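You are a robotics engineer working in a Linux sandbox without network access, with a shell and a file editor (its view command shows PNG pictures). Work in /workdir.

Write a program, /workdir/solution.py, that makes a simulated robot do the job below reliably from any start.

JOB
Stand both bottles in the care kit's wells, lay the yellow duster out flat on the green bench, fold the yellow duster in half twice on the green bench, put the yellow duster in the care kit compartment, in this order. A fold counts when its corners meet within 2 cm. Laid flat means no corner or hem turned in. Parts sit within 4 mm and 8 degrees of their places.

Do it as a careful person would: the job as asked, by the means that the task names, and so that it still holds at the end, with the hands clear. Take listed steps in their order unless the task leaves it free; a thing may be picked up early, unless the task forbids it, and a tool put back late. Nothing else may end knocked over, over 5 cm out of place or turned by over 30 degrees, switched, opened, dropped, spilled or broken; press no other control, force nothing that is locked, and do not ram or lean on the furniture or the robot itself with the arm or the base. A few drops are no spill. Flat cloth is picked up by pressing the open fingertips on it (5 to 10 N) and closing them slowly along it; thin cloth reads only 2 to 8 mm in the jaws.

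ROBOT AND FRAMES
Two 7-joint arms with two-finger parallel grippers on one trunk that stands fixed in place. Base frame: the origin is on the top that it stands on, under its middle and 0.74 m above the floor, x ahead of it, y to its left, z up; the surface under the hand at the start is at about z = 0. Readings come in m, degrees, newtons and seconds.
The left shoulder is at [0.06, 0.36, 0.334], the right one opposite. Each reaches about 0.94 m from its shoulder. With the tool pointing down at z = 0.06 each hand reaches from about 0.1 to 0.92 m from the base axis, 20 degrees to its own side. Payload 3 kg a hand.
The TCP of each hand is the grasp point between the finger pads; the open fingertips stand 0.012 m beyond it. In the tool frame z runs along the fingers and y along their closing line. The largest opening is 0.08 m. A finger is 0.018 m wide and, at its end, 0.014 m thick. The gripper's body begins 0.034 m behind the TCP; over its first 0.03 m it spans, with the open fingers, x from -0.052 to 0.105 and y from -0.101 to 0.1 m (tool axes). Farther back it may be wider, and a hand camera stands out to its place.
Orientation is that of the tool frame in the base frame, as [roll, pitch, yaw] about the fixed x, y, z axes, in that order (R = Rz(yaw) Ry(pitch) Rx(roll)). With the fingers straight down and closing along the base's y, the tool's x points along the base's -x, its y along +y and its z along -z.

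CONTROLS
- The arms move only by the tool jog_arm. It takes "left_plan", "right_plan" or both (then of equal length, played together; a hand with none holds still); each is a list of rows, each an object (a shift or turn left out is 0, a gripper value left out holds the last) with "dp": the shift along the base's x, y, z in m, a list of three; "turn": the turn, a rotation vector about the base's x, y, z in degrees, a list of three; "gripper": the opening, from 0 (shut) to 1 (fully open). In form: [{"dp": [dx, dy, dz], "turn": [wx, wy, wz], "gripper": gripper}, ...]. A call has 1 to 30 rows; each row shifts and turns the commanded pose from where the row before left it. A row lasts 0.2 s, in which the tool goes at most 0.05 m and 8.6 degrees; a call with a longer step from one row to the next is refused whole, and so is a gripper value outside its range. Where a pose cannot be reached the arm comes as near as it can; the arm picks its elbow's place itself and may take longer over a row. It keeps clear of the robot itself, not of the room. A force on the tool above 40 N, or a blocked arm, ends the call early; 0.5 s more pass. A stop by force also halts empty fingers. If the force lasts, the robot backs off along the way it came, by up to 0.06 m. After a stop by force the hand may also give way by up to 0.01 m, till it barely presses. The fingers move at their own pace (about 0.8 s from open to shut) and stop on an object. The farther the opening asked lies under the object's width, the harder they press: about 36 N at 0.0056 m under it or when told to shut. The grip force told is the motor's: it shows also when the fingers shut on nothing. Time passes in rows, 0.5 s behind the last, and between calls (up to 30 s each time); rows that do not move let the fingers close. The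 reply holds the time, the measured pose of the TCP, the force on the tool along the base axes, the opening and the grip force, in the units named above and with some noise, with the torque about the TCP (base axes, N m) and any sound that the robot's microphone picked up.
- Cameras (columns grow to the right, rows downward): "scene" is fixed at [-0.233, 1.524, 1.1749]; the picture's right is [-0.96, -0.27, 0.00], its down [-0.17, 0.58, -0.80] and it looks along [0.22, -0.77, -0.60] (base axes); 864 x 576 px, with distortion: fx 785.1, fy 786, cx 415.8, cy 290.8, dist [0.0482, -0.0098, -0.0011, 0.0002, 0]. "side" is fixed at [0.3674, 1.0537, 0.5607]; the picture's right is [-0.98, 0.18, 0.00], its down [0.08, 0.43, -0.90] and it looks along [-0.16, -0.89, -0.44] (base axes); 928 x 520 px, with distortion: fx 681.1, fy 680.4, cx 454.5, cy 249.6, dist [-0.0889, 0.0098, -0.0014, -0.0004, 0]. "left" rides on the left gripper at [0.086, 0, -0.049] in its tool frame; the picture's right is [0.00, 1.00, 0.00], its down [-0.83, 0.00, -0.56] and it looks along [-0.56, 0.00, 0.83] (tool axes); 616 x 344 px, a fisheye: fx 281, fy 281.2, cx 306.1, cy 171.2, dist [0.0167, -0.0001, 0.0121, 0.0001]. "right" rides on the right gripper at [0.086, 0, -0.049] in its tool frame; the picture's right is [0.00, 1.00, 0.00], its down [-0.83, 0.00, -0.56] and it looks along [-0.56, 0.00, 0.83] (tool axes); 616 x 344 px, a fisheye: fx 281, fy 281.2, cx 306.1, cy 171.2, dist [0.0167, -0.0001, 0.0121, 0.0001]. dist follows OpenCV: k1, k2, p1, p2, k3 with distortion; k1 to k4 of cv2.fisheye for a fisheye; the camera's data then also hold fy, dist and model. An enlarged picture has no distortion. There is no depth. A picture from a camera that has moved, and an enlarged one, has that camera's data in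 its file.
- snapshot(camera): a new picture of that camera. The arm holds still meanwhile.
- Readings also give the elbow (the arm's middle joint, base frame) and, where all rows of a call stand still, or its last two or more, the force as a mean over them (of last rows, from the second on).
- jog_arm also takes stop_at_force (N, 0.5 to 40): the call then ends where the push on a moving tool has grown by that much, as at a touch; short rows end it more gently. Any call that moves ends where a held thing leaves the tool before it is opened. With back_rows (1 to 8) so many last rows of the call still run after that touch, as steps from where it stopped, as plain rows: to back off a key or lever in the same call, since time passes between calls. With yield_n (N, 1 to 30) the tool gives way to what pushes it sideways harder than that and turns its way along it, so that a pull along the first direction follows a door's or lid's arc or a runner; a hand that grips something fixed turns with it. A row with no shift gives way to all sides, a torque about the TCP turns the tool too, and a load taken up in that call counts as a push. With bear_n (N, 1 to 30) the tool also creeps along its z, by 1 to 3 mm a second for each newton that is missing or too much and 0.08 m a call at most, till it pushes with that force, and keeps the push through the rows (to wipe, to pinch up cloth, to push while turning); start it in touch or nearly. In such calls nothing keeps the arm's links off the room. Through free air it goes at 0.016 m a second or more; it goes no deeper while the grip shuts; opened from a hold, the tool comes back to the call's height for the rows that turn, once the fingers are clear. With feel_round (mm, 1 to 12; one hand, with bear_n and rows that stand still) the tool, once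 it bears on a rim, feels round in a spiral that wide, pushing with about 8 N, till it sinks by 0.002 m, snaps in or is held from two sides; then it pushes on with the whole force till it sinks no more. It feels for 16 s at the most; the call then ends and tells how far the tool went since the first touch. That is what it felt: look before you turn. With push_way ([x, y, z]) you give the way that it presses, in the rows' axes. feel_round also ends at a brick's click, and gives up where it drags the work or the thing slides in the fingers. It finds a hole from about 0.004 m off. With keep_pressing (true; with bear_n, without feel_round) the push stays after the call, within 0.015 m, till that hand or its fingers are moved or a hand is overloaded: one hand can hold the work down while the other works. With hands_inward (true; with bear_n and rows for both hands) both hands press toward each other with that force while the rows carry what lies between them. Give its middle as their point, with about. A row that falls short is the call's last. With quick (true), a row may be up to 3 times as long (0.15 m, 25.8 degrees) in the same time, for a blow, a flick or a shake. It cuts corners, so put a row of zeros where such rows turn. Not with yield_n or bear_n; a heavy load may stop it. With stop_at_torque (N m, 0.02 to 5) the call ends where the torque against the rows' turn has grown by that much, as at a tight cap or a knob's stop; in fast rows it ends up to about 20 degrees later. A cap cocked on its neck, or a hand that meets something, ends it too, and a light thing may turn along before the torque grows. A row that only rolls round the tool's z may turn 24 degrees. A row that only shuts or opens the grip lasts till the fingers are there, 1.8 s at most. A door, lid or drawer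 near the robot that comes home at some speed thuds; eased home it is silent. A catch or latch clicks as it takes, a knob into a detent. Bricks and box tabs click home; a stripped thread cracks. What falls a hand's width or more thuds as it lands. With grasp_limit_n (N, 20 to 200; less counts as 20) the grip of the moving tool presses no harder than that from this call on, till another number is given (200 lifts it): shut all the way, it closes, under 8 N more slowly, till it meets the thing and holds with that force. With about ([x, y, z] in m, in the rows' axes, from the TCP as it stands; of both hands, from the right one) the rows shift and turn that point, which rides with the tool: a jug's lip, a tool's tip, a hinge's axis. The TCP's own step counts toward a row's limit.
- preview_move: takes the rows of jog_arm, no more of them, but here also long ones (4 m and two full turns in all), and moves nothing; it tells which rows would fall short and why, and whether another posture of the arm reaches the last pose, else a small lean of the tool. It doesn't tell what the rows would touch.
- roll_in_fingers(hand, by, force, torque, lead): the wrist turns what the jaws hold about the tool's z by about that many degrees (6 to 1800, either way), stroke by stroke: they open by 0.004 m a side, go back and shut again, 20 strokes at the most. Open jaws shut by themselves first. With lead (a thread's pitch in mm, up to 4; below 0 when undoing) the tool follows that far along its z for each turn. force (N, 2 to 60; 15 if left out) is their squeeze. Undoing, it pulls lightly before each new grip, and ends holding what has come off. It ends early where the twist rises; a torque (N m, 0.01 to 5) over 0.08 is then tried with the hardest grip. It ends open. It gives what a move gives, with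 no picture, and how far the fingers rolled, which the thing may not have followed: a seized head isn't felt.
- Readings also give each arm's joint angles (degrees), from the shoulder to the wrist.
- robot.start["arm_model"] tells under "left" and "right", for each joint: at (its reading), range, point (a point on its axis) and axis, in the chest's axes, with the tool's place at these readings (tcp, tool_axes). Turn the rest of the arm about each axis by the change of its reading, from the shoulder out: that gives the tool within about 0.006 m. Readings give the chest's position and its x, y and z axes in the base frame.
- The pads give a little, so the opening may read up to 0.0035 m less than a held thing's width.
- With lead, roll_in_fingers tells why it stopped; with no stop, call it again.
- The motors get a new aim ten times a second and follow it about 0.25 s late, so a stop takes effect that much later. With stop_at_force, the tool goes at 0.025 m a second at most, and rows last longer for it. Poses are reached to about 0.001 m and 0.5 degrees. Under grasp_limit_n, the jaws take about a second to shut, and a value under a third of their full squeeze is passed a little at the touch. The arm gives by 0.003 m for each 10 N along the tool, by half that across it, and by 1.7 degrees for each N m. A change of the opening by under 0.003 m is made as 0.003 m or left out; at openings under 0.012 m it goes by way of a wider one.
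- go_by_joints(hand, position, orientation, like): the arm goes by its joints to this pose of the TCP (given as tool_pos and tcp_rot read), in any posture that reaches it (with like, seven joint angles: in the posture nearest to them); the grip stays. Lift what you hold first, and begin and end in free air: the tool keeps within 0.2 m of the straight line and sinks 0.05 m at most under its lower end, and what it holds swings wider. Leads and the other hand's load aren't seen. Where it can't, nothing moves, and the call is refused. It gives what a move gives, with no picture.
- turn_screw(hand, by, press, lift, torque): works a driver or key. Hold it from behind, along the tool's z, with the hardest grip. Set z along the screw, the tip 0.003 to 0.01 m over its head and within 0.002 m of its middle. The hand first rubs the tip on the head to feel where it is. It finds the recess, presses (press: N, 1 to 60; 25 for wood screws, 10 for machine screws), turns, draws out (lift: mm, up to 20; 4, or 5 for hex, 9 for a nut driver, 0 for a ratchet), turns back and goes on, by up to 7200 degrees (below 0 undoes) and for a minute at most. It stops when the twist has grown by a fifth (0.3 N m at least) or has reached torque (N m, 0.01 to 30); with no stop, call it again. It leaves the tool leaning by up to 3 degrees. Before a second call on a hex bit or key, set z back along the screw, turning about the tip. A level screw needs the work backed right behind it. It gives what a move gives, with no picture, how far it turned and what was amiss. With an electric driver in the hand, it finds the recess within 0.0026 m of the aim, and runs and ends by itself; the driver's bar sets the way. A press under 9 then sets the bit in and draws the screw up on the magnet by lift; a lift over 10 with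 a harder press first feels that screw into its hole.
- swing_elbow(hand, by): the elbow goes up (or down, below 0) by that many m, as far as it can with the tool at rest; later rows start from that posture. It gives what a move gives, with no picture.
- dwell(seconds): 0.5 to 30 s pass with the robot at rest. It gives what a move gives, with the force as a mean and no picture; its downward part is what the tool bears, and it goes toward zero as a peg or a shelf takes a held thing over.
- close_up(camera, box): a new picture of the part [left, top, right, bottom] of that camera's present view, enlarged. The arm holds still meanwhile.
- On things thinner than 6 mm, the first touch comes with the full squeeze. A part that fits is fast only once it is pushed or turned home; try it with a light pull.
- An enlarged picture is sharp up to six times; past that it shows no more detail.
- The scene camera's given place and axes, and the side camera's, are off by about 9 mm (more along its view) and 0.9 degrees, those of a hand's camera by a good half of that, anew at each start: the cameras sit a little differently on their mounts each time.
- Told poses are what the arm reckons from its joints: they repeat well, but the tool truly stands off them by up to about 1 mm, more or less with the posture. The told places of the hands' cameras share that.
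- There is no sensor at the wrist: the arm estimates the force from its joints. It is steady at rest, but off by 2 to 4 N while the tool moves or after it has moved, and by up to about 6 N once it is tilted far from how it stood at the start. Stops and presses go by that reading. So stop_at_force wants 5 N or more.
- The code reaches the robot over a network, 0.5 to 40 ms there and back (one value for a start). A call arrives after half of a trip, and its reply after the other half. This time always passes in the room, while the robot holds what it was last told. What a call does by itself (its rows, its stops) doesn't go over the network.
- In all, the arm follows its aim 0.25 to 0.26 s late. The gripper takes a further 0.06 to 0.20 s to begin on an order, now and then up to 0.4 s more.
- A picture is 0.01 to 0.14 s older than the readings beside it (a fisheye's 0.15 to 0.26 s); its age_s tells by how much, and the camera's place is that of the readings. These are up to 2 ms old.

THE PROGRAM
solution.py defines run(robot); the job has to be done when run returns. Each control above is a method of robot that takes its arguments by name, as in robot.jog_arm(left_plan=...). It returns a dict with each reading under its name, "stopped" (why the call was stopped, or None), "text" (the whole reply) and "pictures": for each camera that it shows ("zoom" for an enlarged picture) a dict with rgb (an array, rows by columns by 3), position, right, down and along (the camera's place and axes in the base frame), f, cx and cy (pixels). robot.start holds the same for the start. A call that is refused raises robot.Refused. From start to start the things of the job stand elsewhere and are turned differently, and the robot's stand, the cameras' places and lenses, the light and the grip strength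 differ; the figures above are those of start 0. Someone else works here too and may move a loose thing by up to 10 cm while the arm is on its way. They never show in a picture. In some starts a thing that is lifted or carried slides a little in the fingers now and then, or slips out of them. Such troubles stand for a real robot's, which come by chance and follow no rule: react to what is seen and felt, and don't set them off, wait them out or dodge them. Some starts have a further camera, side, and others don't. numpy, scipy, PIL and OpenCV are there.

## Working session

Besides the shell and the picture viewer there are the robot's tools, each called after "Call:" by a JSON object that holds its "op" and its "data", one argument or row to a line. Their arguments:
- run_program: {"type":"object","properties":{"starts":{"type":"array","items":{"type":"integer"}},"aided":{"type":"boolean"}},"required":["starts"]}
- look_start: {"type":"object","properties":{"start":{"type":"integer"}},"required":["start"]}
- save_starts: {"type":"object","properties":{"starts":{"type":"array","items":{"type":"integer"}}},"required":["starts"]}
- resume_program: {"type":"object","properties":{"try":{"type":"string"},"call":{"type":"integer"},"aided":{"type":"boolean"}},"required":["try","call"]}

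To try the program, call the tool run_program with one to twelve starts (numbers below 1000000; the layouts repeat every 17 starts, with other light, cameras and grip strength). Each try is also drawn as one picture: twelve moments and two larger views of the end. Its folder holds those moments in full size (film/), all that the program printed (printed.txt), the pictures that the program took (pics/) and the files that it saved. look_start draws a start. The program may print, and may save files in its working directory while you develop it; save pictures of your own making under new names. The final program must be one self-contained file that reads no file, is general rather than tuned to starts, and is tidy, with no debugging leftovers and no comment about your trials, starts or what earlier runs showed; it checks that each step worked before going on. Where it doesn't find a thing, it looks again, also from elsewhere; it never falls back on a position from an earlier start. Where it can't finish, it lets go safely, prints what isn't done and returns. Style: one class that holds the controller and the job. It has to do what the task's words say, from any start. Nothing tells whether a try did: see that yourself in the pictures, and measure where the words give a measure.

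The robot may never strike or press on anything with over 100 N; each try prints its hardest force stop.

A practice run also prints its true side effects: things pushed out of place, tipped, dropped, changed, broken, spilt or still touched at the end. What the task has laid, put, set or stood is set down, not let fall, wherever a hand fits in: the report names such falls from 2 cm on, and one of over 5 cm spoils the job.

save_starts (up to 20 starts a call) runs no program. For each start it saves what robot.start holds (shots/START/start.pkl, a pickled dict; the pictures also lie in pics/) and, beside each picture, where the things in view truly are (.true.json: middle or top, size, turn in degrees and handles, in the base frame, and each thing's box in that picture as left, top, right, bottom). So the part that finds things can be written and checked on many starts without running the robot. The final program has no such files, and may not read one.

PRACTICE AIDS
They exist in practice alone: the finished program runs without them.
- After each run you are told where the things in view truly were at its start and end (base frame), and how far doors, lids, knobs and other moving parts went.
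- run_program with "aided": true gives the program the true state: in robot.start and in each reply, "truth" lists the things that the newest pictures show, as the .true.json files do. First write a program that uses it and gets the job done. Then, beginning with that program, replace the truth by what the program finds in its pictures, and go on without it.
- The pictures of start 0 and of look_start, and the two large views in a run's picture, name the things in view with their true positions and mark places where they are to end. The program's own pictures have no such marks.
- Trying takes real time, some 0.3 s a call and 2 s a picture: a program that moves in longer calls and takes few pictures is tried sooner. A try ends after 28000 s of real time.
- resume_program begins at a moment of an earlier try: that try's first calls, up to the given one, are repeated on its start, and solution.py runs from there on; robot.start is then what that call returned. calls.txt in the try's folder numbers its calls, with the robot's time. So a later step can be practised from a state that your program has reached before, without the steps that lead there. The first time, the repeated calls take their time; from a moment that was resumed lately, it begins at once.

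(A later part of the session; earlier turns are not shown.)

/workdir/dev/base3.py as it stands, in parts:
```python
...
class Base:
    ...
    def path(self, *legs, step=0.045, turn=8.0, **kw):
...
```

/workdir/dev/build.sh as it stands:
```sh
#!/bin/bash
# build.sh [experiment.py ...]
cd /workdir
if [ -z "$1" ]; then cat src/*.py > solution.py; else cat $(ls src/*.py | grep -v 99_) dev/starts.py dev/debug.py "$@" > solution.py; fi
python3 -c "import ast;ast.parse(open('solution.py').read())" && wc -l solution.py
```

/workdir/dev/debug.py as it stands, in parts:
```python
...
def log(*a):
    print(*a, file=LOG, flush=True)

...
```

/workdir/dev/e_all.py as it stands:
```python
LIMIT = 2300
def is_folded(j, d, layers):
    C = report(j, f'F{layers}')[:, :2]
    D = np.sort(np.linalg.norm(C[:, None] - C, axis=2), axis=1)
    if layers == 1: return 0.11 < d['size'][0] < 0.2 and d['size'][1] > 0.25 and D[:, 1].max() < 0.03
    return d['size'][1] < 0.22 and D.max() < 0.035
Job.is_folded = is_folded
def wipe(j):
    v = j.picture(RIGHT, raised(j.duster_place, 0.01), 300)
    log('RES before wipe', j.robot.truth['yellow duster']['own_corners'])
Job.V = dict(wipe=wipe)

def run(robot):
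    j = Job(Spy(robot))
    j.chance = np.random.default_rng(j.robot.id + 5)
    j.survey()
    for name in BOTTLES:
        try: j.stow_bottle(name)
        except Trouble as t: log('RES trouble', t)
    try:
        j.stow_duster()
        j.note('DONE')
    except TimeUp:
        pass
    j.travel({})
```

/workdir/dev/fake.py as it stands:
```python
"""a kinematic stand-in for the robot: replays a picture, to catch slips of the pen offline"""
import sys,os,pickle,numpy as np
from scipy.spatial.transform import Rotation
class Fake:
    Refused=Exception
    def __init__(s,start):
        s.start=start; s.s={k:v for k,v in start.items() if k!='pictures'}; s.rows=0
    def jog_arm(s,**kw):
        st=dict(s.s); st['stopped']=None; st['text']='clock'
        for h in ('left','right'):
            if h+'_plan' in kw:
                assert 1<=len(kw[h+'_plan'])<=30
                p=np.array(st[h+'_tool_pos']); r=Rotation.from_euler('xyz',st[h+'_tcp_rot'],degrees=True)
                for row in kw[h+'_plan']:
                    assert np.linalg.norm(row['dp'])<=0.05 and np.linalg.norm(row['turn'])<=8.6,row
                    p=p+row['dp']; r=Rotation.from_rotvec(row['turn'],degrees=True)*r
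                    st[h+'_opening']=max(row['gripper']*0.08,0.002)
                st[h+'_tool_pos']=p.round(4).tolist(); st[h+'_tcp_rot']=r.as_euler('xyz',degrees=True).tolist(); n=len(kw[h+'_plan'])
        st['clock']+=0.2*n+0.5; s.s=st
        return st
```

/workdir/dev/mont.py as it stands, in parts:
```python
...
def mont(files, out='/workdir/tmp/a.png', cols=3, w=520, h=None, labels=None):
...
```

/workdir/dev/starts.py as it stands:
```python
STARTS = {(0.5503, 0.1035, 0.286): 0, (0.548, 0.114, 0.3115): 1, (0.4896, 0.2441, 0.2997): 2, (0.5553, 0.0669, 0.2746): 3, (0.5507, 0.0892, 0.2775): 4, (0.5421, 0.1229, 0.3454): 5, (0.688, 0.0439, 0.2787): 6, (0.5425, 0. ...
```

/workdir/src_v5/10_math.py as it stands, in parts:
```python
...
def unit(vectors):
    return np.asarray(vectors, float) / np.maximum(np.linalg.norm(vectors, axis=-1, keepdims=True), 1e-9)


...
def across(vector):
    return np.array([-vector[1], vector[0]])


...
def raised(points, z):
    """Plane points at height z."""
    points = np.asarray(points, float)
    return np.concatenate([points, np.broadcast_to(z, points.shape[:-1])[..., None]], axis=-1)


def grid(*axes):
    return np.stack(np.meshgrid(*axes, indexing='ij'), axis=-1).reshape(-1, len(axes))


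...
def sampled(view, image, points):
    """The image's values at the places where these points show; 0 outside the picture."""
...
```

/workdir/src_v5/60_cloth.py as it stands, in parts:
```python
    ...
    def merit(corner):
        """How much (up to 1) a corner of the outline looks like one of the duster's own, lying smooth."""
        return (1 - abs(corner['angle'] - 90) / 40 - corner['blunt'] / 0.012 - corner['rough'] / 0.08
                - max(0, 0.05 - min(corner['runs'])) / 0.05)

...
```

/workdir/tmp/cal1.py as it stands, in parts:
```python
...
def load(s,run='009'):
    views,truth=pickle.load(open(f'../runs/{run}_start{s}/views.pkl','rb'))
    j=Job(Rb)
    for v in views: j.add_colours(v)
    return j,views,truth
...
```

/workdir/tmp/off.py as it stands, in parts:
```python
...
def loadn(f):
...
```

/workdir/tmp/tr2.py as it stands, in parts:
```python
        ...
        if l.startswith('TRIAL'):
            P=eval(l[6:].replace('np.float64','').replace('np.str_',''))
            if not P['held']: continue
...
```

```bash
cd /workdir && for r in 067 013 054; do echo $r; grep -h "truth" runs/${r}_*/log.txt | head -3 | cut -c1-200; done; for s in state_flat state_strip state_packet state_ear; do python3 - <<EOF
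import re,pickle,zlib,base64
t=open('dev/$s.py').read()
S=pickle.loads(zlib.decompress(base64.b64decode(re.search(r'b64decode\("([^"]+)"',t).group(1))))
print('$s',S['truth'])
EOF
done; grep -h "truth" runs/065_start*/log.txt | awk '{for(i=1;i<=NF;i++) if($i=="open" && $(i+1)>0.93) print}' | cut -c1-150
```

```text
067
   truth [[0.56, -0.038, 0.001], [0.242, -0.039, 0.001], [0.241, -0.042, 0.005], [0.556, -0.043, 0.001]] open 0.52 top 0.014 sides [0.318 0.005 0.315 0.006]
   truth [[0.527, -0.042, 0.001], [0.276, -0.041, 0.001], [0.275, -0.042, 0.005], [0.523, -0.044, 0.003]] open 0.41 top 0.036 sides [0.251 0.004 0.248 0.005]
   truth [[0.387, -0.047, 0.025], [0.359, -0.039, 0.023], [0.354, -0.042, 0.028], [0.389, -0.044, 0.03]] open 0.07 top 0.18 sides [0.029 0.008 0.035 0.006]
013
   truth [[0.287, 0.256, 0.001], [0.364, 0.195, 0.001], [0.307, 0.247, 0.004], [0.271, 0.355, 0.001]] open 0.15 top 0.067 sides [0.098 0.077 0.114 0.1  ]
   truth [[0.388, 0.209, 0.002], [0.496, 0.1, 0.004], [0.365, 0.229, 0.001], [0.406, 0.385, 0.001]] open 0.32 top 0.042 sides [0.153 0.184 0.161 0.177]
   truth [[0.275, 0.083, 0.002], [0.492, -0.122, 0.001], [0.353, 0.113, 0.002], [0.493, 0.235, 0.014]] open 0.49 top 0.038 sides [0.299 0.273 0.186 0.266]
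054
   truth [[0.56, -0.038, 0.001], [0.242, -0.039, 0.001], [0.241, -0.042, 0.005], [0.556, -0.043, 0.001]] open 0.52 top 0.014 sides [0.318 0.005 0.315 0.006]
   truth [[0.3, -0.038, 0.008], [0.238, -0.046, 0.001], [0.237, -0.048, 0.004], [0.295, -0.042, 0.009]] open 0.26 top 0.026 sides [0.063 0.004 0.059 0.006]
   truth [[0.3, -0.038, 0.009], [0.238, -0.046, 0.001], [0.237, -0.048, 0.004], [0.295, -0.042, 0.01]] open 0.26 top 0.026 sides [0.063 0.004 0.059 0.006]
state_flat {'name': 'yellow duster', 'centre': [0.396, 0.062, 0.001], 'corners': [[0.239, 0.219, 0.001], [0.239, -0.094, 0.003], [0.546, -0.091, 0.001], [0.556, 0.219, 0.001]], 'top_z': 0.008, 'own_corners': [[0.556, 0.219, 0.001], [0.239, 0.219, 0.001], [0.239, -0.094, 0.003], [0.546, -0.091, 0.001]], 'lies_open': 1.0}
state_strip {'name': 'yellow duster', 'centre': [0.4, 0.032, 0.002], 'corners': [[0.241, 0.113, 0.011], [0.241, -0.042, 0.005], [0.556, -0.043, 0.001], [0.557, 0.111, 0.014]], 'top_z': 0.014, 'own_corners': [[0.56, -0.038, 0.001], [0.242, -0.039, 0.001], [0.241, -0.042, 0.005], [0.556, -0.043, 0.001]], 'lies_open': 0.52}
state_packet {'name': 'yellow duster', 'centre': [0.294, 0.026, 0.003], 'corners': [[0.212, 0.102, 0.001], [0.219, -0.05, 0.005], [0.384, -0.041, 0.001], [0.368, 0.113, 0.005]], 'top_z': 0.014, 'own_corners': [[0.228, -0.047, 0.007], [0.227, -0.053, 0.001], [0.226, -0.055, 0.005], [0.219, -0.05, 0.005]], 'lies_open': 0.27}
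state_ear {'name': 'yellow duster', 'centre': [0.328, 0.024, 0.001], 'corners': [[0.165, 0.153, 0.012], [0.18, -0.134, 0.002], [0.493, -0.117, 0.001], [0.471, 0.197, 0.002]], 'top_z': 0.014, 'own_corners': [[0.471, 0.197, 0.002], [0.165, 0.153, 0.012], [0.18, -0.134, 0.002], [0.493, -0.117, 0.001]], 'lies_open': 0.97}
   truth [[0.517, -0.131, 0.004], [0.492, 0.164, 0.001], [0.194, 0.172, 0.008], [0.2, -0.127, 0.001]] open 0.97 top 0.016 sides [0.296 0.298 0.299 0.3
   truth [[0.48, -0.132, 0.004], [0.464, 0.167, 0.001], [0.156, 0.173, 0.007], [0.163, -0.13, 0.001]] open 0.99 top 0.011 sides [0.299 0.308 0.303 0.3
   truth [[0.471, 0.197, 0.002], [0.165, 0.153, 0.012], [0.18, -0.134, 0.002], [0.493, -0.117, 0.001]] open 0.97 top 0.014 sides [0.309 0.288 0.313 0.
   truth [[0.179, -0.137, 0.001], [0.489, -0.134, 0.004], [0.491, 0.179, 0.004], [0.197, 0.16, 0.001]] open 0.99 top 0.009 sides [0.31  0.313 0.295 0.
   truth [[0.281, 0.047, 0.01], [0.572, 0.065, 0.001], [0.574, 0.38, 0.001], [0.264, 0.351, 0.006]] open 0.95 top 0.012 sides [0.292 0.315 0.311 0.305
   truth [[0.279, 0.014, 0.001], [0.575, 0.032, 0.001], [0.577, 0.349, 0.001], [0.266, 0.326, 0.006]] open 0.96 top 0.012 sides [0.297 0.317 0.312 0.3
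   truth [[0.251, 0.181, 0.001], [0.547, 0.167, 0.001], [0.564, -0.132, 0.005], [0.251, -0.132, 0.001]] open 1.0 top 0.005 sides [0.296 0.3   0.313 0.
   truth [[0.257, 0.175, 0.001], [0.526, 0.148, 0.001], [0.561, -0.133, 0.001], [0.253, -0.14, 0.001]] open 0.99 top 0.012 sides [0.27  0.283 0.308 0.
   truth [[0.571, 0.176, 0.001], [0.265, 0.171, 0.019], [0.252, -0.133, 0.001], [0.512, -0.135, 0.001]] open 0.94 top 0.021 sides [0.307 0.305 0.26  0
   truth [[0.613, 0.17, 0.001], [0.309, 0.191, 0.019], [0.268, -0.11, 0.001], [0.554, -0.141, 0.001]] open 0.97 top 0.019 sides [0.305 0.304 0.288 0.3
   truth [[0.56, 0.164, 0.009], [0.259, 0.175, 0.019], [0.244, -0.132, 0.001], [0.559, -0.124, 0.001]] open 0.95 top 0.019 sides [0.301 0.308 0.315 0.
   truth [[0.594, 0.163, 0.007], [0.293, 0.177, 0.019], [0.277, -0.13, 0.001], [0.592, -0.124, 0.001]] open 0.95 top 0.019 sides [0.302 0.308 0.315 0.
   truth [[0.472, -0.14, 0.001], [0.491, 0.159, 0.001], [0.197, 0.185, 0.002], [0.194, -0.11, 0.001]] open 0.94 top 0.01 sides [0.3   0.295 0.295 0.28
   truth [[0.421, -0.139, 0.001], [0.439, 0.16, 0.001], [0.145, 0.185, 0.002], [0.141, -0.113, 0.001]] open 0.94 top 0.009 sides [0.3   0.295 0.298 0.
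   truth [[0.542, -0.164, 0.001], [0.537, 0.132, 0.001], [0.251, 0.171, 0.001], [0.25, -0.126, 0.001]] open 0.94 top 0.016 sides [0.296 0.289 0.297 0.
   truth [[0.489, -0.138, 0.001], [0.493, 0.157, 0.001], [0.201, 0.194, 0.001], [0.202, -0.106, 0.001]] open 0.94 top 0.015 sides [0.295 0.294 0.3   0
   truth [[0.557, 0.194, 0.007], [0.272, 0.168, 0.001], [0.256, -0.13, 0.001], [0.56, -0.118, 0.001]] open 0.94 top 0.016 sides [0.286 0.298 0.304 0.3
   truth [[0.532, 0.187, 0.007], [0.236, 0.168, 0.001], [0.22, -0.13, 0.001], [0.532, -0.127, 0.001]] open 0.96 top 0.016 sides [0.297 0.298 0.312 0.3
   truth [[0.53, 0.212, 0.001], [0.233, 0.209, 0.001], [0.202, -0.087, 0.001], [0.511, -0.103, 0.001]] open 0.96 top 0.016 sides [0.297 0.298 0.309 0.
   truth [[0.572, 0.176, 0.001], [0.259, 0.165, 0.011], [0.255, -0.143, 0.001], [0.571, -0.14, 0.001]] open 1.0 top 0.011 sides [0.313 0.308 0.316 0.3
   truth [[0.527, 0.188, 0.003], [0.223, 0.152, 0.004], [0.253, -0.157, 0.001], [0.568, -0.123, 0.001]] open 1.0 top 0.012 sides [0.306 0.31  0.317 0.
   truth [[0.566, 0.18, 0.004], [0.25, 0.178, 0.001], [0.254, -0.138, 0.001], [0.561, -0.129, 0.01]] open 1.0 top 0.01 sides [0.316 0.316 0.307 0.309]
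   truth [[0.256, -0.139, 0.001], [0.545, -0.127, 0.001], [0.567, 0.183, 0.001], [0.25, 0.179, 0.001]] open 0.99 top 0.011 sides [0.289 0.311 0.317 0.
   truth [[0.514, -0.129, 0.001], [0.486, 0.183, 0.004], [0.174, 0.163, 0.001], [0.196, -0.145, 0.001]] open 0.99 top 0.006 sides [0.313 0.313 0.309 0
   truth [[0.217, -0.092, 0.001], [0.509, -0.087, 0.001], [0.527, 0.214, 0.001], [0.217, 0.216, 0.001]] open 0.98 top 0.015 sides [0.292 0.302 0.31  0
   truth [[0.219, -0.138, 0.001], [0.509, -0.134, 0.001], [0.524, 0.175, 0.001], [0.216, 0.175, 0.001]] open 0.98 top 0.013 sides [0.29  0.309 0.308 0
   truth [[0.494, -0.11, 0.001], [0.518, 0.199, 0.001], [0.202, 0.223, 0.003], [0.179, -0.083, 0.001]] open 0.99 top 0.012 sides [0.31  0.317 0.307 0.
   truth [[0.489, 0.198, 0.001], [0.497, -0.086, 0.004], [0.199, -0.103, 0.001], [0.214, 0.183, 0.011]] open 0.94 top 0.014 sides [0.284 0.298 0.287 0
   truth [[0.493, 0.166, 0.001], [0.487, -0.109, 0.001], [0.206, -0.171, 0.001], [0.205, 0.122, 0.001]] open 0.94 top 0.016 sides [0.275 0.288 0.293 0
   truth [[0.548, 0.174, 0.001], [0.519, -0.112, 0.001], [0.225, -0.134, 0.001], [0.248, 0.163, 0.001]] open 0.97 top 0.016 sides [0.287 0.295 0.298 0
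   truth [[0.576, 0.165, 0.001], [0.267, 0.156, 0.001], [0.268, -0.154, 0.002], [0.556, -0.145, 0.001]] open 0.94 top 0.016 sides [0.309 0.31  0.288 0
   truth [[0.186, 0.19, 0.001], [0.198, -0.106, 0.001], [0.494, -0.131, 0.001], [0.493, 0.18, 0.001]] open 0.96 top 0.008 sides [0.296 0.297 0.311 0.3
   truth [[0.185, 0.18, 0.001], [0.2, -0.118, 0.001], [0.491, -0.137, 0.001], [0.491, 0.174, 0.001]] open 0.95 top 0.014 sides [0.298 0.292 0.311 0.30
   truth [[0.557, -0.13, 0.001], [0.537, 0.165, 0.001], [0.25, 0.176, 0.001], [0.256, -0.141, 0.001]] open 0.96 top 0.014 sides [0.296 0.287 0.317 0.3
   truth [[0.54, 0.205, 0.001], [0.245, 0.171, 0.001], [0.255, -0.132, 0.004], [0.552, -0.112, 0.001]] open 0.98 top 0.014 sides [0.297 0.303 0.298 0.
   truth [[0.495, 0.179, 0.001], [0.203, 0.154, 0.001], [0.183, -0.143, 0.002], [0.49, -0.136, 0.001]] open 0.97 top 0.012 sides [0.293 0.298 0.307 0.
   truth [[0.532, 0.181, 0.001], [0.235, 0.147, 0.001], [0.229, -0.149, 0.003], [0.546, -0.132, 0.001]] open 1.0 top 0.006 sides [0.299 0.296 0.317 0.
   truth [[0.491, 0.177, 0.001], [0.201, 0.16, 0.001], [0.182, -0.139, 0.003], [0.492, -0.126, 0.001]] open 0.95 top 0.016 sides [0.29  0.3   0.31  0.
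```

```bash
cd /workdir && cat dev/mont.py dev/seq.py | head -60; python3 dev/mont.py 7 280 'runs/065_start1/n*.jpg'; ls runs | tail -15
```

```text
import sys, glob, cv2, numpy as np, os
def mont(files, out='/workdir/tmp/a.png', cols=3, w=520, h=None, labels=None):
    ims = []
    for i, f in enumerate(files):
        im = cv2.imread(f) if isinstance(f, str) else f
        s = w / im.shape[1]
        if h: s = min(s, h / im.shape[0])
        im = cv2.resize(im, None, fx=s, fy=s, interpolation=cv2.INTER_AREA if s < 1 else cv2.INTER_CUBIC)
        lab = labels[i] if labels else ((f.split('/')[-3] if 'runs' in f and f.count('/') >= 3 else f.split('/')[-2])[-12:] + ' ' + os.path.basename(f)[:-4] if isinstance(f, str) else '')
        cv2.putText(im, lab, (3, 14), 0, 0.45, (255, 255, 255), 1, cv2.LINE_AA)
        ims.append(im)
    rows = []
    for i in range(0, len(ims), cols):
        r = ims[i:i + cols]; H = max(m.shape[0] for m in r)
        row = np.zeros((H, w * cols, 3), np.uint8)
        for j, m in enumerate(r): row[:m.shape[0], j * w:j * w + m.shape[1]] = m[:, :w]
        rows.append(row)
    cv2.imwrite(out, np.vstack(rows))
if __name__ == '__main__':
    a = sys.argv[1:]
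    cols, w = int(a[0]), int(a[1])
    mont([f for g in a[2:] for f in sorted(glob.glob(g))], cols=cols, w=w, h=w)
import sys,re,glob
for f in sorted(glob.glob(sys.argv[1]+'/log.txt'),key=lambda f:int(re.search(r'start(\d+)',f)[1])):
    out=[]
    for l in open(f):
        w=l.split()
        if l.startswith('RES note'): out.append(f"{w[3][:4]}:{w[6] if w[6]!='call' else w[5]}")
        elif l.startswith('RES trouble'): 
            t='!'+' '.join(w[2:])[:40]
            if not out or out[-1]!=t: out.append(t)
        elif 'left the tool' in l: out.append('SLIP')
    print(f.split('/')[1][4:],' '.join(out)[:int(sys.argv[2]) if len(sys.argv)>2 else 420])
064_start13
065_start0
065_start1
065_start12
065_start15
065_start2
065_start3
065_start4
065_start5
065_start6
065_start7
065_start8
065_start9
066_start0
067_start13
```

View /workdir/tmp/a.png

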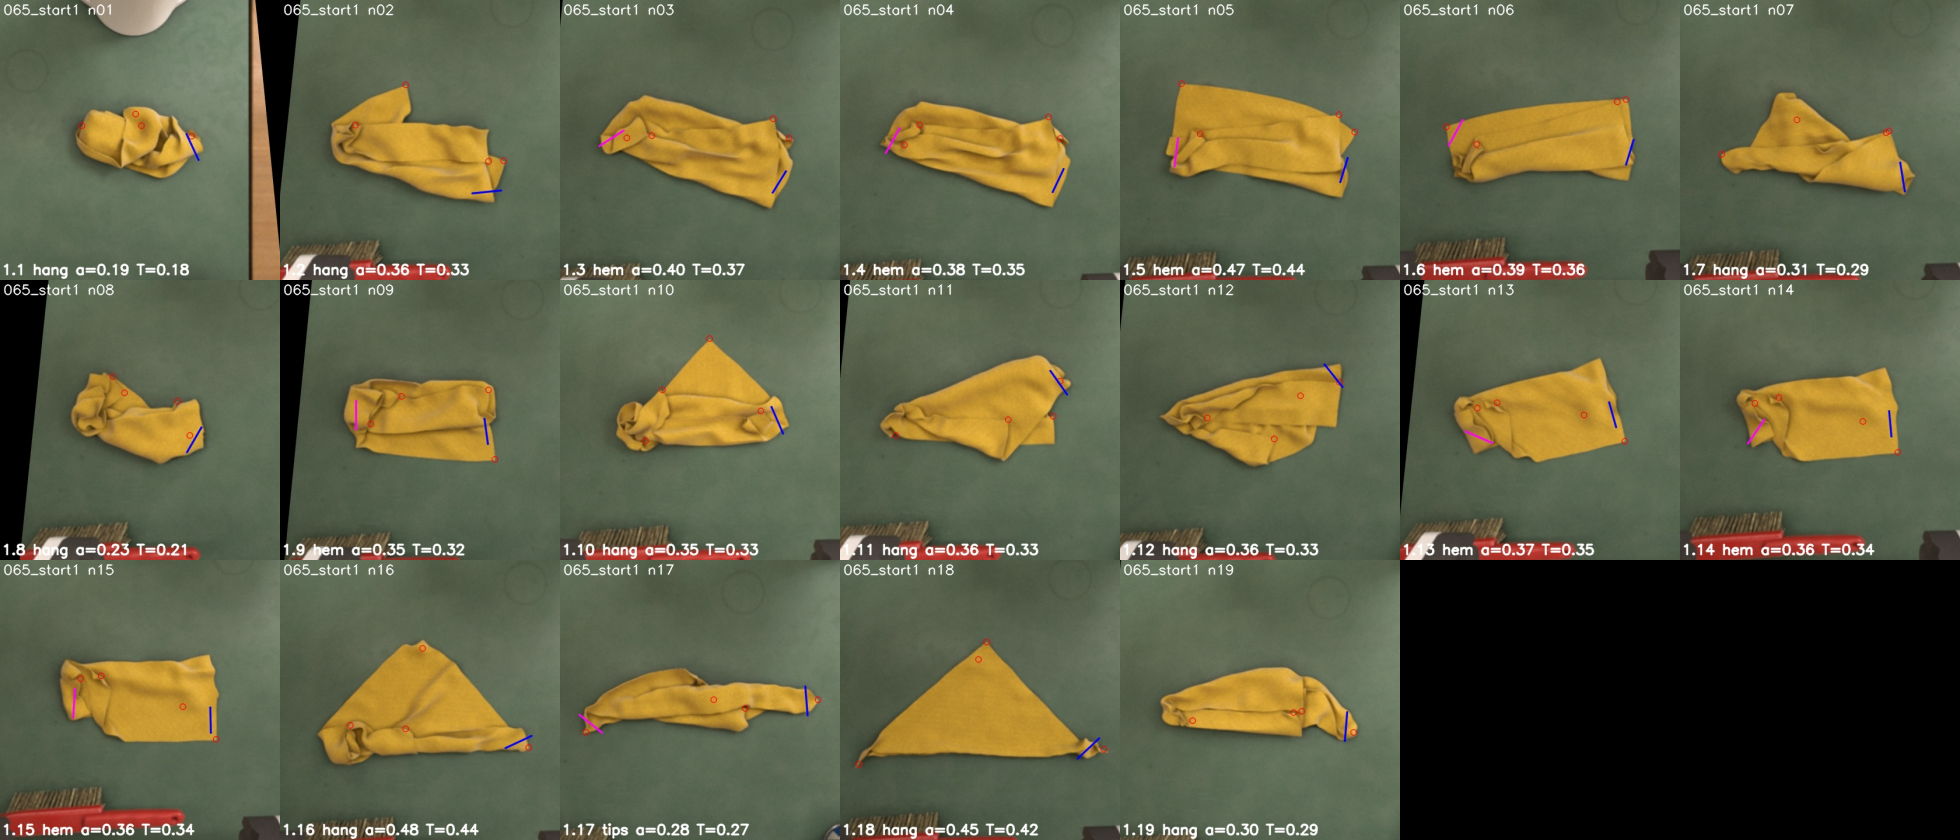

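```bash
cd /workdir && cat tmp/off.py; for r in $(ls runs | cut -c1-3 | sort -u); do n=$(ls runs/${r}_*/n*.pkl 2>/dev/null | wc -l); [ $n -gt 8 ] && echo -n "$r:$n "; done; df -h /workdir | tail -1; python3 -c "import sklearn" 
```

```text
import sys,os,pickle,glob,time,numpy as np,cv2
os.chdir('/workdir/tmp'); sys.path[:0]=['/workdir','/workdir/dev']
import solution; from solution import *
from fake import Fake
from mont import mont
def loadn(f):
    d=pickle.load(open(f,'rb')); sid=int(f.split('start')[1].split('/')[0])
    st=pickle.load(open(f'/workdir/shots/{sid if sid<20 else 0}/start.pkl','rb'))
    j=Job(Spy(Fake(st))); j.trailing=None
    j.kit,j.bottles,j.walls,j.room,j.camera_error,j.bench_colour=d['kit'],d['bottles'],d['walls'],d['room'].astype(np.float32),d['err'],d['bench']
    j.robot.truth['yellow duster']=d['truth']
    v=d['view']; j.add_colours(v); v['smooth'][v['hidden'],3]=0
    m=j.cloth_mask(v,0.001); o=max(cv2.findContours(m,cv2.RETR_EXTERNAL,cv2.CHAIN_APPROX_NONE)[0],key=len); o=MAP_ORIGIN+0.001*o[:,0,::-1]
    j.duster=j.described(v,o)
    j.aim={h:j.resting(h) for h in HANDS}
    for h in HANDS:
        j.robot.r.s[h+'_tool_pos']=j.aim[h][:3].tolist(); j.robot.r.s[h+'_tcp_rot']=rotation_of(j.aim[h]).as_euler('xyz',degrees=True).tolist()
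    j.raise_elbows=lambda:None; j.duster_place=j.duster['middle']
    return j,j.duster,d
011:56 012:308 013:151 017:210 065:268 /dev/vda        252G  6.5G   75G   8% /Traceback (most recent call last):
  File "<string>", line 1, in <module>
    import sklearn
ModuleNotFoundError: No module named 'sklearn'
```

```bash
cd /workdir && cat > tmp/corner_data.py <<'EOF'
from off import *
import traceback
rows=[]
files=sorted(glob.glob('/workdir/runs/065_*/n*.pkl')+glob.glob('/workdir/runs/017_*/n*.pkl')+glob.glob('/workdir/runs/013_*/n*.pkl')+glob.glob('/workdir/runs/012_*/n*.pkl'))
part=int(sys.argv[1])
for f in files[part::2]:
    try: j,D,d=loadn(f)
    except Exception as e: print(f,repr(e)); continue
    if D['area']>0.75 or D['area']<0.2: continue
    C=np.array(d['truth']['own_corners']); v=D['view']
    for c in D['corners']:
        dist=np.linalg.norm(C[:,:2]-c['point'],axis=1)
        # patch in the corner's own frame
        a=np.arange(-0.012,0.07,0.001)
        P=c['point']+grid(a,a)@np.array(c['sides'])
        patch=sampled(v,v['smooth'],raised(P,0.002)).reshape(len(a),len(a),4)[...,:3]
        rows.append(dict(f=f,dist=np.sort(dist),area=D['area'],patch=patch.astype(np.float16),merit=j.merit(c),**{k:c[k] for k in ('angle','blunt','rough','runs','point','sides')}))
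pickle.dump(rows,open(f'corners{part}.pkl','wb')); print(len(rows))
EOF
dev/build.sh dev/e_all.py; cd tmp; (timeout 560 python3 corner_data.py 0 | tail -3) & (timeout 560 python3 corner_data.py 1 | tail -3); wait
```

```text
1765 solution.py
1464
1495
```

```bash
cd /workdir && cat > tmp/corner_fit.py <<'EOF'
import pickle,numpy as np,sys,cv2
sys.path.insert(0,'/workdir/dev'); from mont import mont
R=pickle.load(open('/workdir/tmp/corners0.pkl','rb'))+pickle.load(open('/workdir/tmp/corners1.pkl','rb'))
R=[r for r in R if 55<r['angle']<125 and r['blunt']<0.012 and min(r['runs'])>0.025]
y=np.array([r['dist'][0]<0.012 for r in R]); print(len(R),y.mean())
m=np.array([r['merit'] for r in R])
for t in (-1,-0.5,0,0.2,0.4,0.6): print(t,(m>t).sum(),y[m>t].mean().round(2),(y&(m>t)).sum())
rng=np.random.default_rng(0)
good=[r for r,k in zip(R,m) if k>-0.2]
T=[r for r in good if r['dist'][0]<0.012]; F=[r for r in good if r['dist'][0]>0.03]
ims=[np.clip(r['patch'].astype(np.float32)[...,::-1]*100,0,255).astype(np.uint8) for r in list(rng.choice(T,36))+list(rng.choice(F,36))]
mont(ims,cols=12,w=160,labels=['']*72)
EOF
python3 tmp/corner_fit.py
```

```text
1297 0.3909020817270625
-1 759 0.52 396
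-0.5 613 0.56 345
0 454 0.65 294
0.2 345 0.64 220
0.4 224 0.63 142
0.6 59 0.8 47
```

View /workdir/tmp/a.png

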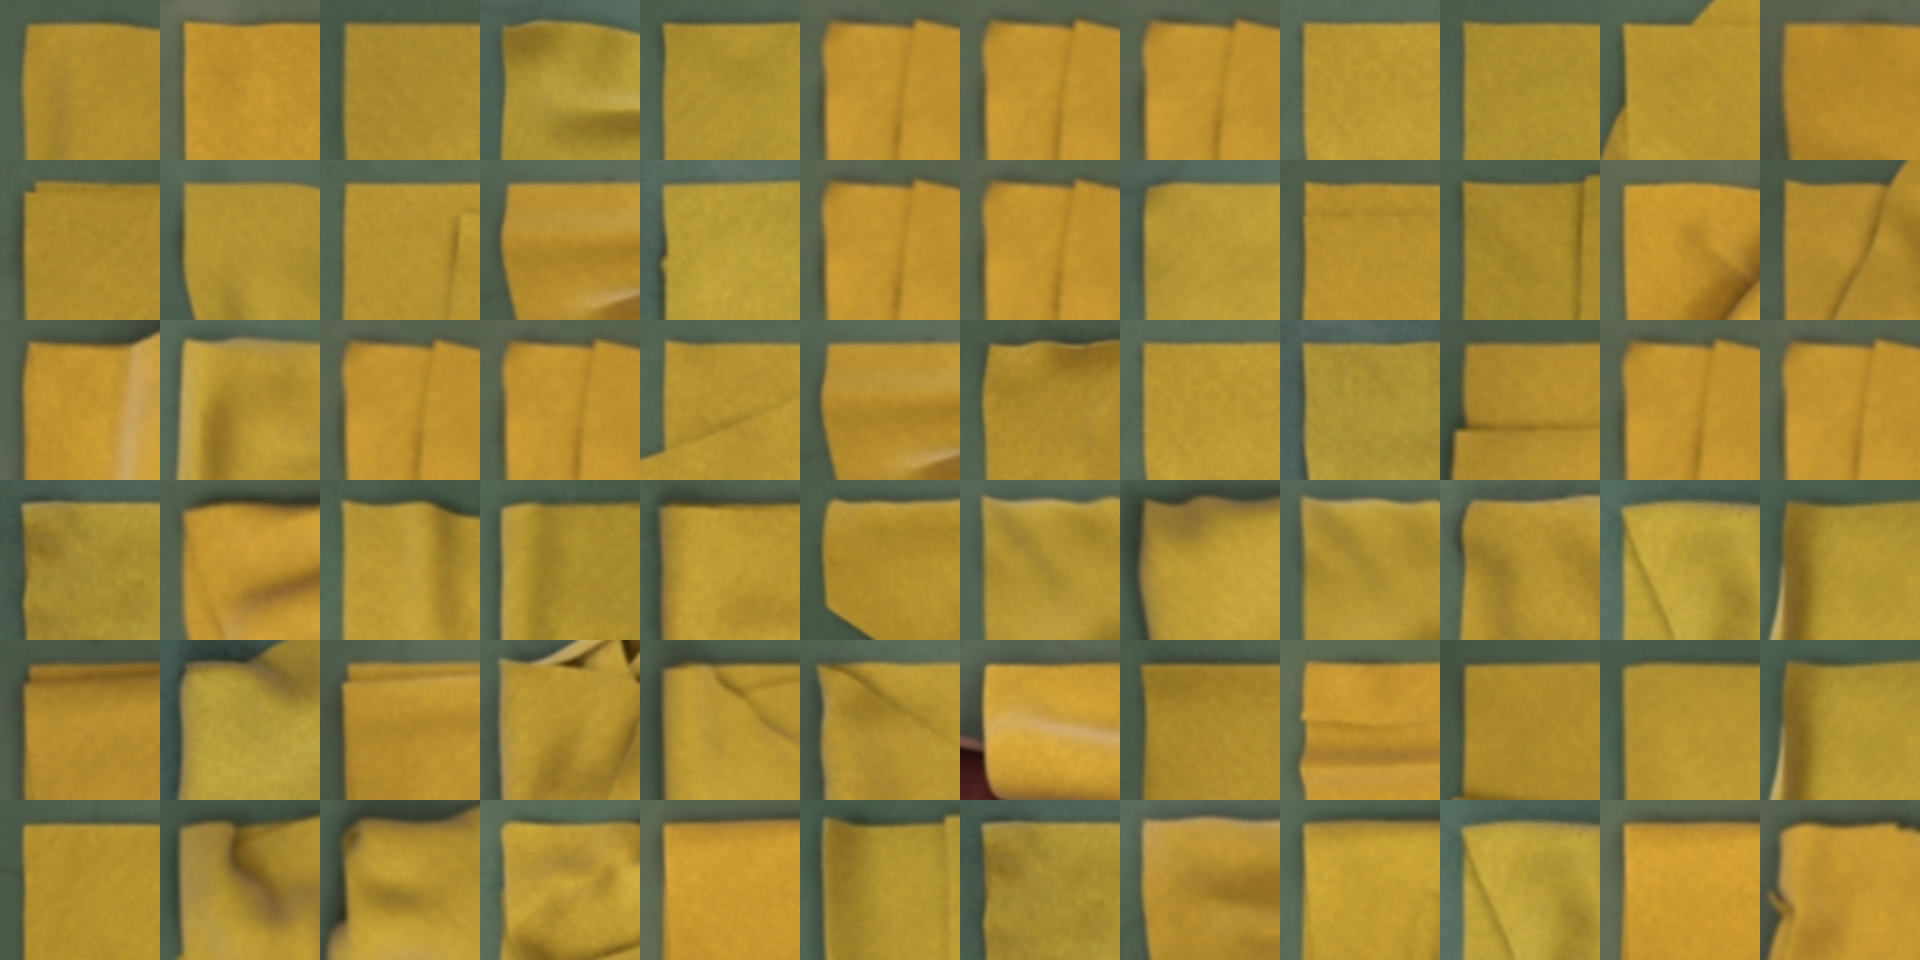

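```bash
cd /workdir && cat > tmp/corner_fit.py <<'EOF'
import pickle,numpy as np,sys,cv2
from scipy.optimize import minimize
from scipy.stats import rankdata
R=pickle.load(open('/workdir/tmp/corners0.pkl','rb'))+pickle.load(open('/workdir/tmp/corners1.pkl','rb'))
R=[r for r in R if 55<r['angle']<125 and r['blunt']<0.012 and min(r['runs'])>0.025]
seen=set();Q=[]
for r in R:
    k=(r['f'].rsplit('/',1)[0],*np.round(r['point']/0.005))
    if k in seen or 0.014<r['dist'][0]<0.028: continue
    seen.add(k);Q.append(r)
R=Q
y=np.array([r['dist'][0]<0.02 for r in R]); print(len(R),y.mean())
def feats(r):
    P=np.log(r['patch'].astype(np.float32).clip(0.02)); o=12
    F={}
    F['angle']=min(abs(r['angle']-90),30); F['blunt']=r['blunt']; F['rough']=np.log(r['rough']); F['run']=min(min(r['runs']),0.1); F['runmax']=min(max(r['runs']),0.2)
    L=P[...,:2].mean(2); B=P[...,2]-L
    sides=[(L,B),(L.T,B.T)]
    n=int(min(min(r['runs']),0.05)*1000)
    for name,a,b in (('e2',2,5),('e3',3,7),('e5',5,10)):
        F[name+'L']=np.log(max(np.abs(l[o+5:o+n,o+a:o+b].mean(1)-l[o+5:o+n,o+12:o+20].mean(1)).mean() for l,_ in sides)+0.003)
        F[name+'B']=np.log(max(np.abs(l[o+5:o+n,o+a:o+b].mean(1)-l[o+5:o+n,o+12:o+20].mean(1)).mean() for _,l in sides)+0.003)
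    F['shadow']=max((l[o+5:o+n,0:3].mean()-l[o+5:o+n,o-6:o-3].mean()) for l,_ in sides)
    F['shadowmin']=min((l[o+5:o+n,0:3].mean()-l[o+5:o+n,o-6:o-3].mean()) for l,_ in sides)
    F['shade']=np.log(np.std(cv2.GaussianBlur(L[o+3:o+30,o+3:o+30],(0,0),1.5)))
    F['shade2']=np.log(np.std(cv2.GaussianBlur(L[o+3:o+20,o+3:o+20],(0,0),1.5)))
    F['shade45']=np.log(np.std(cv2.GaussianBlur(L[o+3:o+45,o+3:o+45],(0,0),1.5)))
    F['blue']=np.log(np.std(cv2.GaussianBlur(B[o+3:o+30,o+3:o+30],(0,0),1.5)))
    F['merit']=r['merit']
    return F
F=[feats(r) for r in R]; names=list(F[0]); X=np.array([[f[n] for n in names] for f in F])
def auc(s): return (rankdata(s)[y].mean()-(y.sum()+1)/2)/(~y).sum()
for i,n in enumerate(names): print(n,round(auc(X[:,i]),3),end='; ')
def fit(cols):
    Z=X[:,[names.index(c) for c in cols]]; mu,sd=Z.mean(0),Z.std(0); Z=np.c_[(Z-mu)/sd,np.ones(len(Z))]
    w=minimize(lambda w:np.logaddexp(0,-(2*y-1)*(Z@w)).sum()+0.5*w[:-1]@w[:-1],np.zeros(Z.shape[1])).x
    return Z@w,w[:-1]/sd,w[-1]-(w[:-1]*mu/sd).sum()
cols=[]
for k in range(6):
    n=max((n for n in names if n not in cols and n!='merit'),key=lambda n:auc(fit(cols+[n])[0])); cols.append(n); s,w,b=fit(cols)
    print('\n',cols,round(auc(s),3),w.round(2),round(b,2),[(t,(s>t).sum(),y[s>t].mean().round(2)) for t in (-1,0,1,2)])
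m=X[:,-1]; print([(t,(m>t).sum(),y[m>t].mean().round(2)) for t in (-0.5,0,0.3)])
EOF
python3 tmp/corner_fit.py | sed 's/np.int64//g;s/np.float64//g'
```

```text
883 0.464326160815402
angle 0.289; blunt 0.448; rough 0.354; run 0.621; runmax 0.588; e2L 0.241; e2B 0.256; e3L 0.256; e3B 0.258; e5L 0.27; e5B 0.288; shadow 0.263; shadowmin 0.363; shade 0.266; shade2 0.268; shade45 0.304; blue 0.272; merit 0.68; 
 ['e2L'] 0.759 [-1.31] -3.44 [(-1, (681), (0.54)), (0, (374), (0.7)), (1, (159), (0.85)), (2, (6), (0.83))]

 ['e2L', 'angle'] 0.79 [-1.07 -0.06] -2.22 [(-1, (637), (0.57)), (0, (389), (0.73)), (1, (184), (0.86)), (2, (15), (0.8))]

 ['e2L', 'angle', 'shadow'] 0.796 [-0.9  -0.06 -5.07] -1.36 [(-1, (620), (0.58)), (0, (386), (0.74)), (1, (190), (0.86)), (2, (21), (0.76))]

 ['e2L', 'angle', 'shadow', 'shadowmin'] 0.806 [-0.87 -0.06 -7.76  3.95] -1.22 [(-1, (626), (0.58)), (0, (388), (0.75)), (1, (193), (0.87)), (2, (19), (0.84))]

 ['e2L', 'angle', 'shadow', 'shadowmin', 'runmax'] 0.808 [-0.95 -0.06 -7.99  4.19 -2.96] -1.01 [(-1, (629), (0.57)), (0, (388), (0.74)), (1, (187), (0.86)), (2, (23), (0.91))]

 ['e2L', 'angle', 'shadow', 'shadowmin', 'runmax', 'e2B'] 0.809 [-0.77 -0.05 -7.26  3.69 -3.6  -0.73] -1.99 [(-1, (617), (0.58)), (0, (381), (0.76)), (1, (202), (0.87)), (2, (37), (0.95))]
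[(-0.5, (441), (0.59)), (0, (308), (0.69)), (0.3, (218), (0.75))]
```

```bash
cd /workdir && cat > tmp/hem_data.py <<'EOF'
from off import *
rows=[]
files=sorted(glob.glob('/workdir/runs/065_*/n*.pkl')+glob.glob('/workdir/runs/017_*/n*.pkl')+glob.glob('/workdir/runs/013_*/n*.pkl')+glob.glob('/workdir/runs/012_*/n*.pkl'))
part=int(sys.argv[1])
for f in files[part::2]:
    try: j,D,d=loadn(f)
    except Exception as e: continue
    if D['area']>0.72 or D['area']<0.2: continue
    C=np.array(d['truth']['own_corners'])[:,:2]; v=D['view']; outline=D['outline']
    L=np.log(v['smooth'][...,:2].clip(0.02)).mean(2).astype(np.float32)
    inw=np.array([across(t) for t in unit(np.roll(outline,-3,0)-np.roll(outline,3,0))])
    band=lambda a:sampled(v,L,raised(outline[:,None]+inw[:,None]*np.array(a)[:,None]*0.001,0.002)).mean(1)
    rim=np.abs(band([2,3,4])-band([12,15,18]))
    rim2=np.abs(band([2,3])-band([7,9]))
    n=len(outline)
    for corner in D['corners']:
        if not 50<corner['angle']<130: continue
        i0=np.argmin(np.linalg.norm(outline-corner['tip'],axis=1))
        near=[rim[(i0+w*np.arange(6,22))%n].mean() for w in (1,-1)]
        near2=[rim2[(i0+w*np.arange(5,22))%n].mean() for w in (1,-1)]
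        dist=np.linalg.norm(C-corner['point'],axis=1); k=dist.argmin()
        base=dict(f=f,point=corner['point'],area=D['area'],angle=corner['angle'],blunt=corner['blunt'],rough=corner['rough'],near=near,near2=near2,dist=dist[k],runs=corner['runs'],merit=j.merit(dict(corner, rough=corner['rough'] / 3, blunt=corner['blunt'] / 2)))
        rows.append(dict(base,side=None))
        for side in (0,1):
            if corner['runs'][side]<0.06: continue
            along = unit(corner['ends'][side] - corner['point']); inward = across(along) * (1, -1)[side]
            offsets = outline - corner['point']
            reach = np.where(np.abs(offsets @ inward) < 0.025 + 0.12 * offsets @ along, offsets @ along, 0)
            end, length = outline[np.argmax(reach)], reach.max()
            if not 0.2<length<0.35: continue
            idx=(i0+(1,-1)[side]*np.arange(6,int(corner['runs'][side]/0.002)))%n
            mates=[np.linalg.norm(C[(q+s)%4]-end) for q in range(4) if dist[q]<0.03 for s in (1,-1)]
            rows.append(dict(base,side=side,length=length,run=corner['runs'][side],edge=rim[idx].mean(),edge2=rim2[idx].mean(),edgemed=np.median(rim2[idx]),mate=min(mates+[1])))
pickle.dump(rows,open(f'hems{part}.pkl','wb')); print(len(rows))
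EOF
cd tmp; (timeout 560 python3 hem_data.py 0 | tail -3) & (timeout 560 python3 hem_data.py 1 | tail -3); wait
cat > hem_fit.py <<'EOF'
import pickle,numpy as np
from scipy.optimize import minimize
from scipy.stats import rankdata
A=pickle.load(open('/workdir/tmp/hems0.pkl','rb'))+pickle.load(open('/workdir/tmp/hems1.pkl','rb'))
seen=set();Q=[]
for r in A:
    k=(r['f'].rsplit('/',1)[0],*np.round(r['point']/0.005),r['side'])
    if k in seen: continue
    seen.add(k);Q.append(r)
def study(R,y,feats,k=5):
    F=[feats(r) for r in R]; names=list(F[0]); X=np.array([[f[n] for n in names] for f in F]); print('\n',len(R),y.mean())
    def auc(s): return (rankdata(s)[y].mean()-(y.sum()+1)/2)/(~y).sum()
    for i,n in enumerate(names): print(n,round(auc(X[:,i]),3),end='; ')
    def fit(cols):
        Z=X[:,[names.index(c) for c in cols]]; mu,sd=Z.mean(0),Z.std(0); Z=np.c_[(Z-mu)/sd,np.ones(len(Z))]
        w=minimize(lambda w:np.logaddexp(0,-(2*y-1)*(Z@w)).sum()+0.5*w[:-1]@w[:-1],np.zeros(Z.shape[1])).x
        return Z@w,w[:-1]/sd,w[-1]-(w[:-1]*mu/sd).sum()
    cols=[]
    for _ in range(k):
        n=max((n for n in names if n not in cols and n!='merit'),key=lambda n:auc(fit(cols+[n])[0])); cols.append(n); s,w,b=fit(cols)
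        print('\n',cols,round(auc(s),3),w.round(2),round(b,2),[(t,int((s>t).sum()),float(y[s>t].mean().round(2))) for t in (-2,-1,0,1,2)])
    m=X[:,names.index('merit')]; print([(t,int((m>t).sum()),float(y[m>t].mean().round(2))) for t in (-0.5,0,0.3)])
cf=lambda r:dict(angle=abs(r['angle']-90),blunt=r['blunt'],rough=np.log(r['rough']),near=np.log(max(r['near'])+0.003),near2=np.log(max(r['near2'])+0.003),nearsum=np.log(sum(r['near'])+0.003),near2sum=np.log(sum(r['near2'])+0.003),runmin=min(min(r['runs']),0.1),merit=r['merit'])
R=[r for r in Q if r['side'] is None]; study(R,np.array([r['dist']<0.025 for r in R]),cf)
R=[r for r in Q if r['side'] is not None]
study(R,np.array([r['mate']<0.08 for r in R]),lambda r:dict(cf(r),length=abs(r['length']-0.29),run=min(r['run'],0.2),edge=np.log(r['edge']+0.003),edge2=np.log(r['edge2']+0.003),edgemed=np.log(r['edgemed']+0.003),area=r['area']),6)
EOF
python3 hem_fit.py 2>&1 | grep -v Warn
```

```text
1649
1682
  print('\n',cols,round(auc(s),3),w.round(2),round(b,2),[(t,int((s>t).sum()),float(y[s>t].mean().round(2))) for t in (-2,-1,0,1,2)])
  ret = ret.dtype.type(ret / rcount)
  print('\n',cols,round(auc(s),3),w.round(2),round(b,2),[(t,int((s>t).sum()),float(y[s>t].mean().round(2))) for t in (-2,-1,0,1,2)])
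  ret = ret.dtype.type(ret / rcount)
  print('\n',cols,round(auc(s),3),w.round(2),round(b,2),[(t,int((s>t).sum()),float(y[s>t].mean().round(2))) for t in (-2,-1,0,1,2)])
  ret = ret.dtype.type(ret / rcount)
  print('\n',cols,round(auc(s),3),w.round(2),round(b,2),[(t,int((s>t).sum()),float(y[s>t].mean().round(2))) for t in (-2,-1,0,1,2)])
  ret = ret.dtype.type(ret / rcount)

 1744 0.45756880733944955
angle 0.387; blunt 0.497; rough 0.433; near 0.328; near2 0.337; nearsum 0.336; near2sum 0.341; runmin 0.572; merit 0.593; 
 ['near'] 0.672 [-0.84] -1.99 [(-2, 1743, 0.46), (-1, 1598, 0.46), (0, 601, 0.65), (1, 126, 0.86), (2, 0, nan)]

 ['near', 'rough'] 0.681 [-0.97  0.2 ] -1.8 [(-2, 1743, 0.46), (-1, 1567, 0.47), (0, 603, 0.66), (1, 123, 0.84), (2, 0, nan)]

 ['near', 'rough', 'angle'] 0.689 [-0.92  0.24 -0.02] -1.29 [(-2, 1744, 0.46), (-1, 1552, 0.48), (0, 611, 0.67), (1, 138, 0.86), (2, 0, nan)]

 ['near', 'rough', 'angle', 'blunt'] 0.693 [-9.400e-01  2.400e-01 -2.000e-02  5.002e+01] -1.48 [(-2, 1740, 0.46), (-1, 1533, 0.48), (0, 625, 0.66), (1, 148, 0.84), (2, 1, 0.0)]

 ['near', 'rough', 'angle', 'blunt', 'near2'] 0.696 [-6.700e-01  2.500e-01 -2.000e-02  5.455e+01 -3.500e-01] -1.73 [(-2, 1738, 0.46), (-1, 1524, 0.48), (0, 625, 0.66), (1, 153, 0.85), (2, 0, nan)]
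[(-0.5, 928, 0.51), (0, 539, 0.59), (0.3, 394, 0.67)]

 793 0.5535939470365699
angle 0.282; blunt 0.395; rough 0.286; near 0.213; near2 0.211; nearsum 0.208; near2sum 0.208; runmin 0.704; merit 0.754; length 0.415; run 0.578; edge 0.258; edge2 0.277; edgemed 0.269; area 0.668; 
 ['nearsum'] 0.792 [-1.43] -3.04 [(-2, 775, 0.56), (-1, 651, 0.63), (0, 458, 0.75), (1, 276, 0.83), (2, 39, 0.85)]

 ['nearsum', 'edgemed'] 0.807 [-1.12 -0.72] -4.84 [(-2, 753, 0.57), (-1, 620, 0.66), (0, 480, 0.75), (1, 276, 0.83), (2, 41, 0.85)]

 ['nearsum', 'edgemed', 'angle'] 0.821 [-0.85 -0.77 -0.05] -3.88 [(-2, 735, 0.58), (-1, 613, 0.67), (0, 468, 0.77), (1, 302, 0.85), (2, 62, 0.87)]

 ['nearsum', 'edgemed', 'angle', 'blunt'] 0.831 [-8.0000e-01 -7.6000e-01 -5.0000e-02 -2.1493e+02] -3.17 [(-2, 724, 0.59), (-1, 614, 0.67), (0, 462, 0.77), (1, 307, 0.86), (2, 89, 0.92)]

 ['nearsum', 'edgemed', 'angle', 'blunt', 'area'] 0.836 [-7.6000e-01 -7.2000e-01 -4.0000e-02 -2.1279e+02  2.3700e+00] -4.1 [(-2, 721, 0.59), (-1, 610, 0.67), (0, 467, 0.79), (1, 309, 0.86), (2, 94, 0.93)]

 ['nearsum', 'edgemed', 'angle', 'blunt', 'area', 'length'] 0.839 [-7.8000e-01 -7.2000e-01 -4.0000e-02 -2.1274e+02  2.1500e+00 -8.4900e+00] -3.82 [(-2, 716, 0.59), (-1, 604, 0.67), (0, 468, 0.79), (1, 307, 0.86), (2, 102, 0.94)]
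[(-0.5, 646, 0.6), (0, 509, 0.69), (0.3, 434, 0.75)]
```

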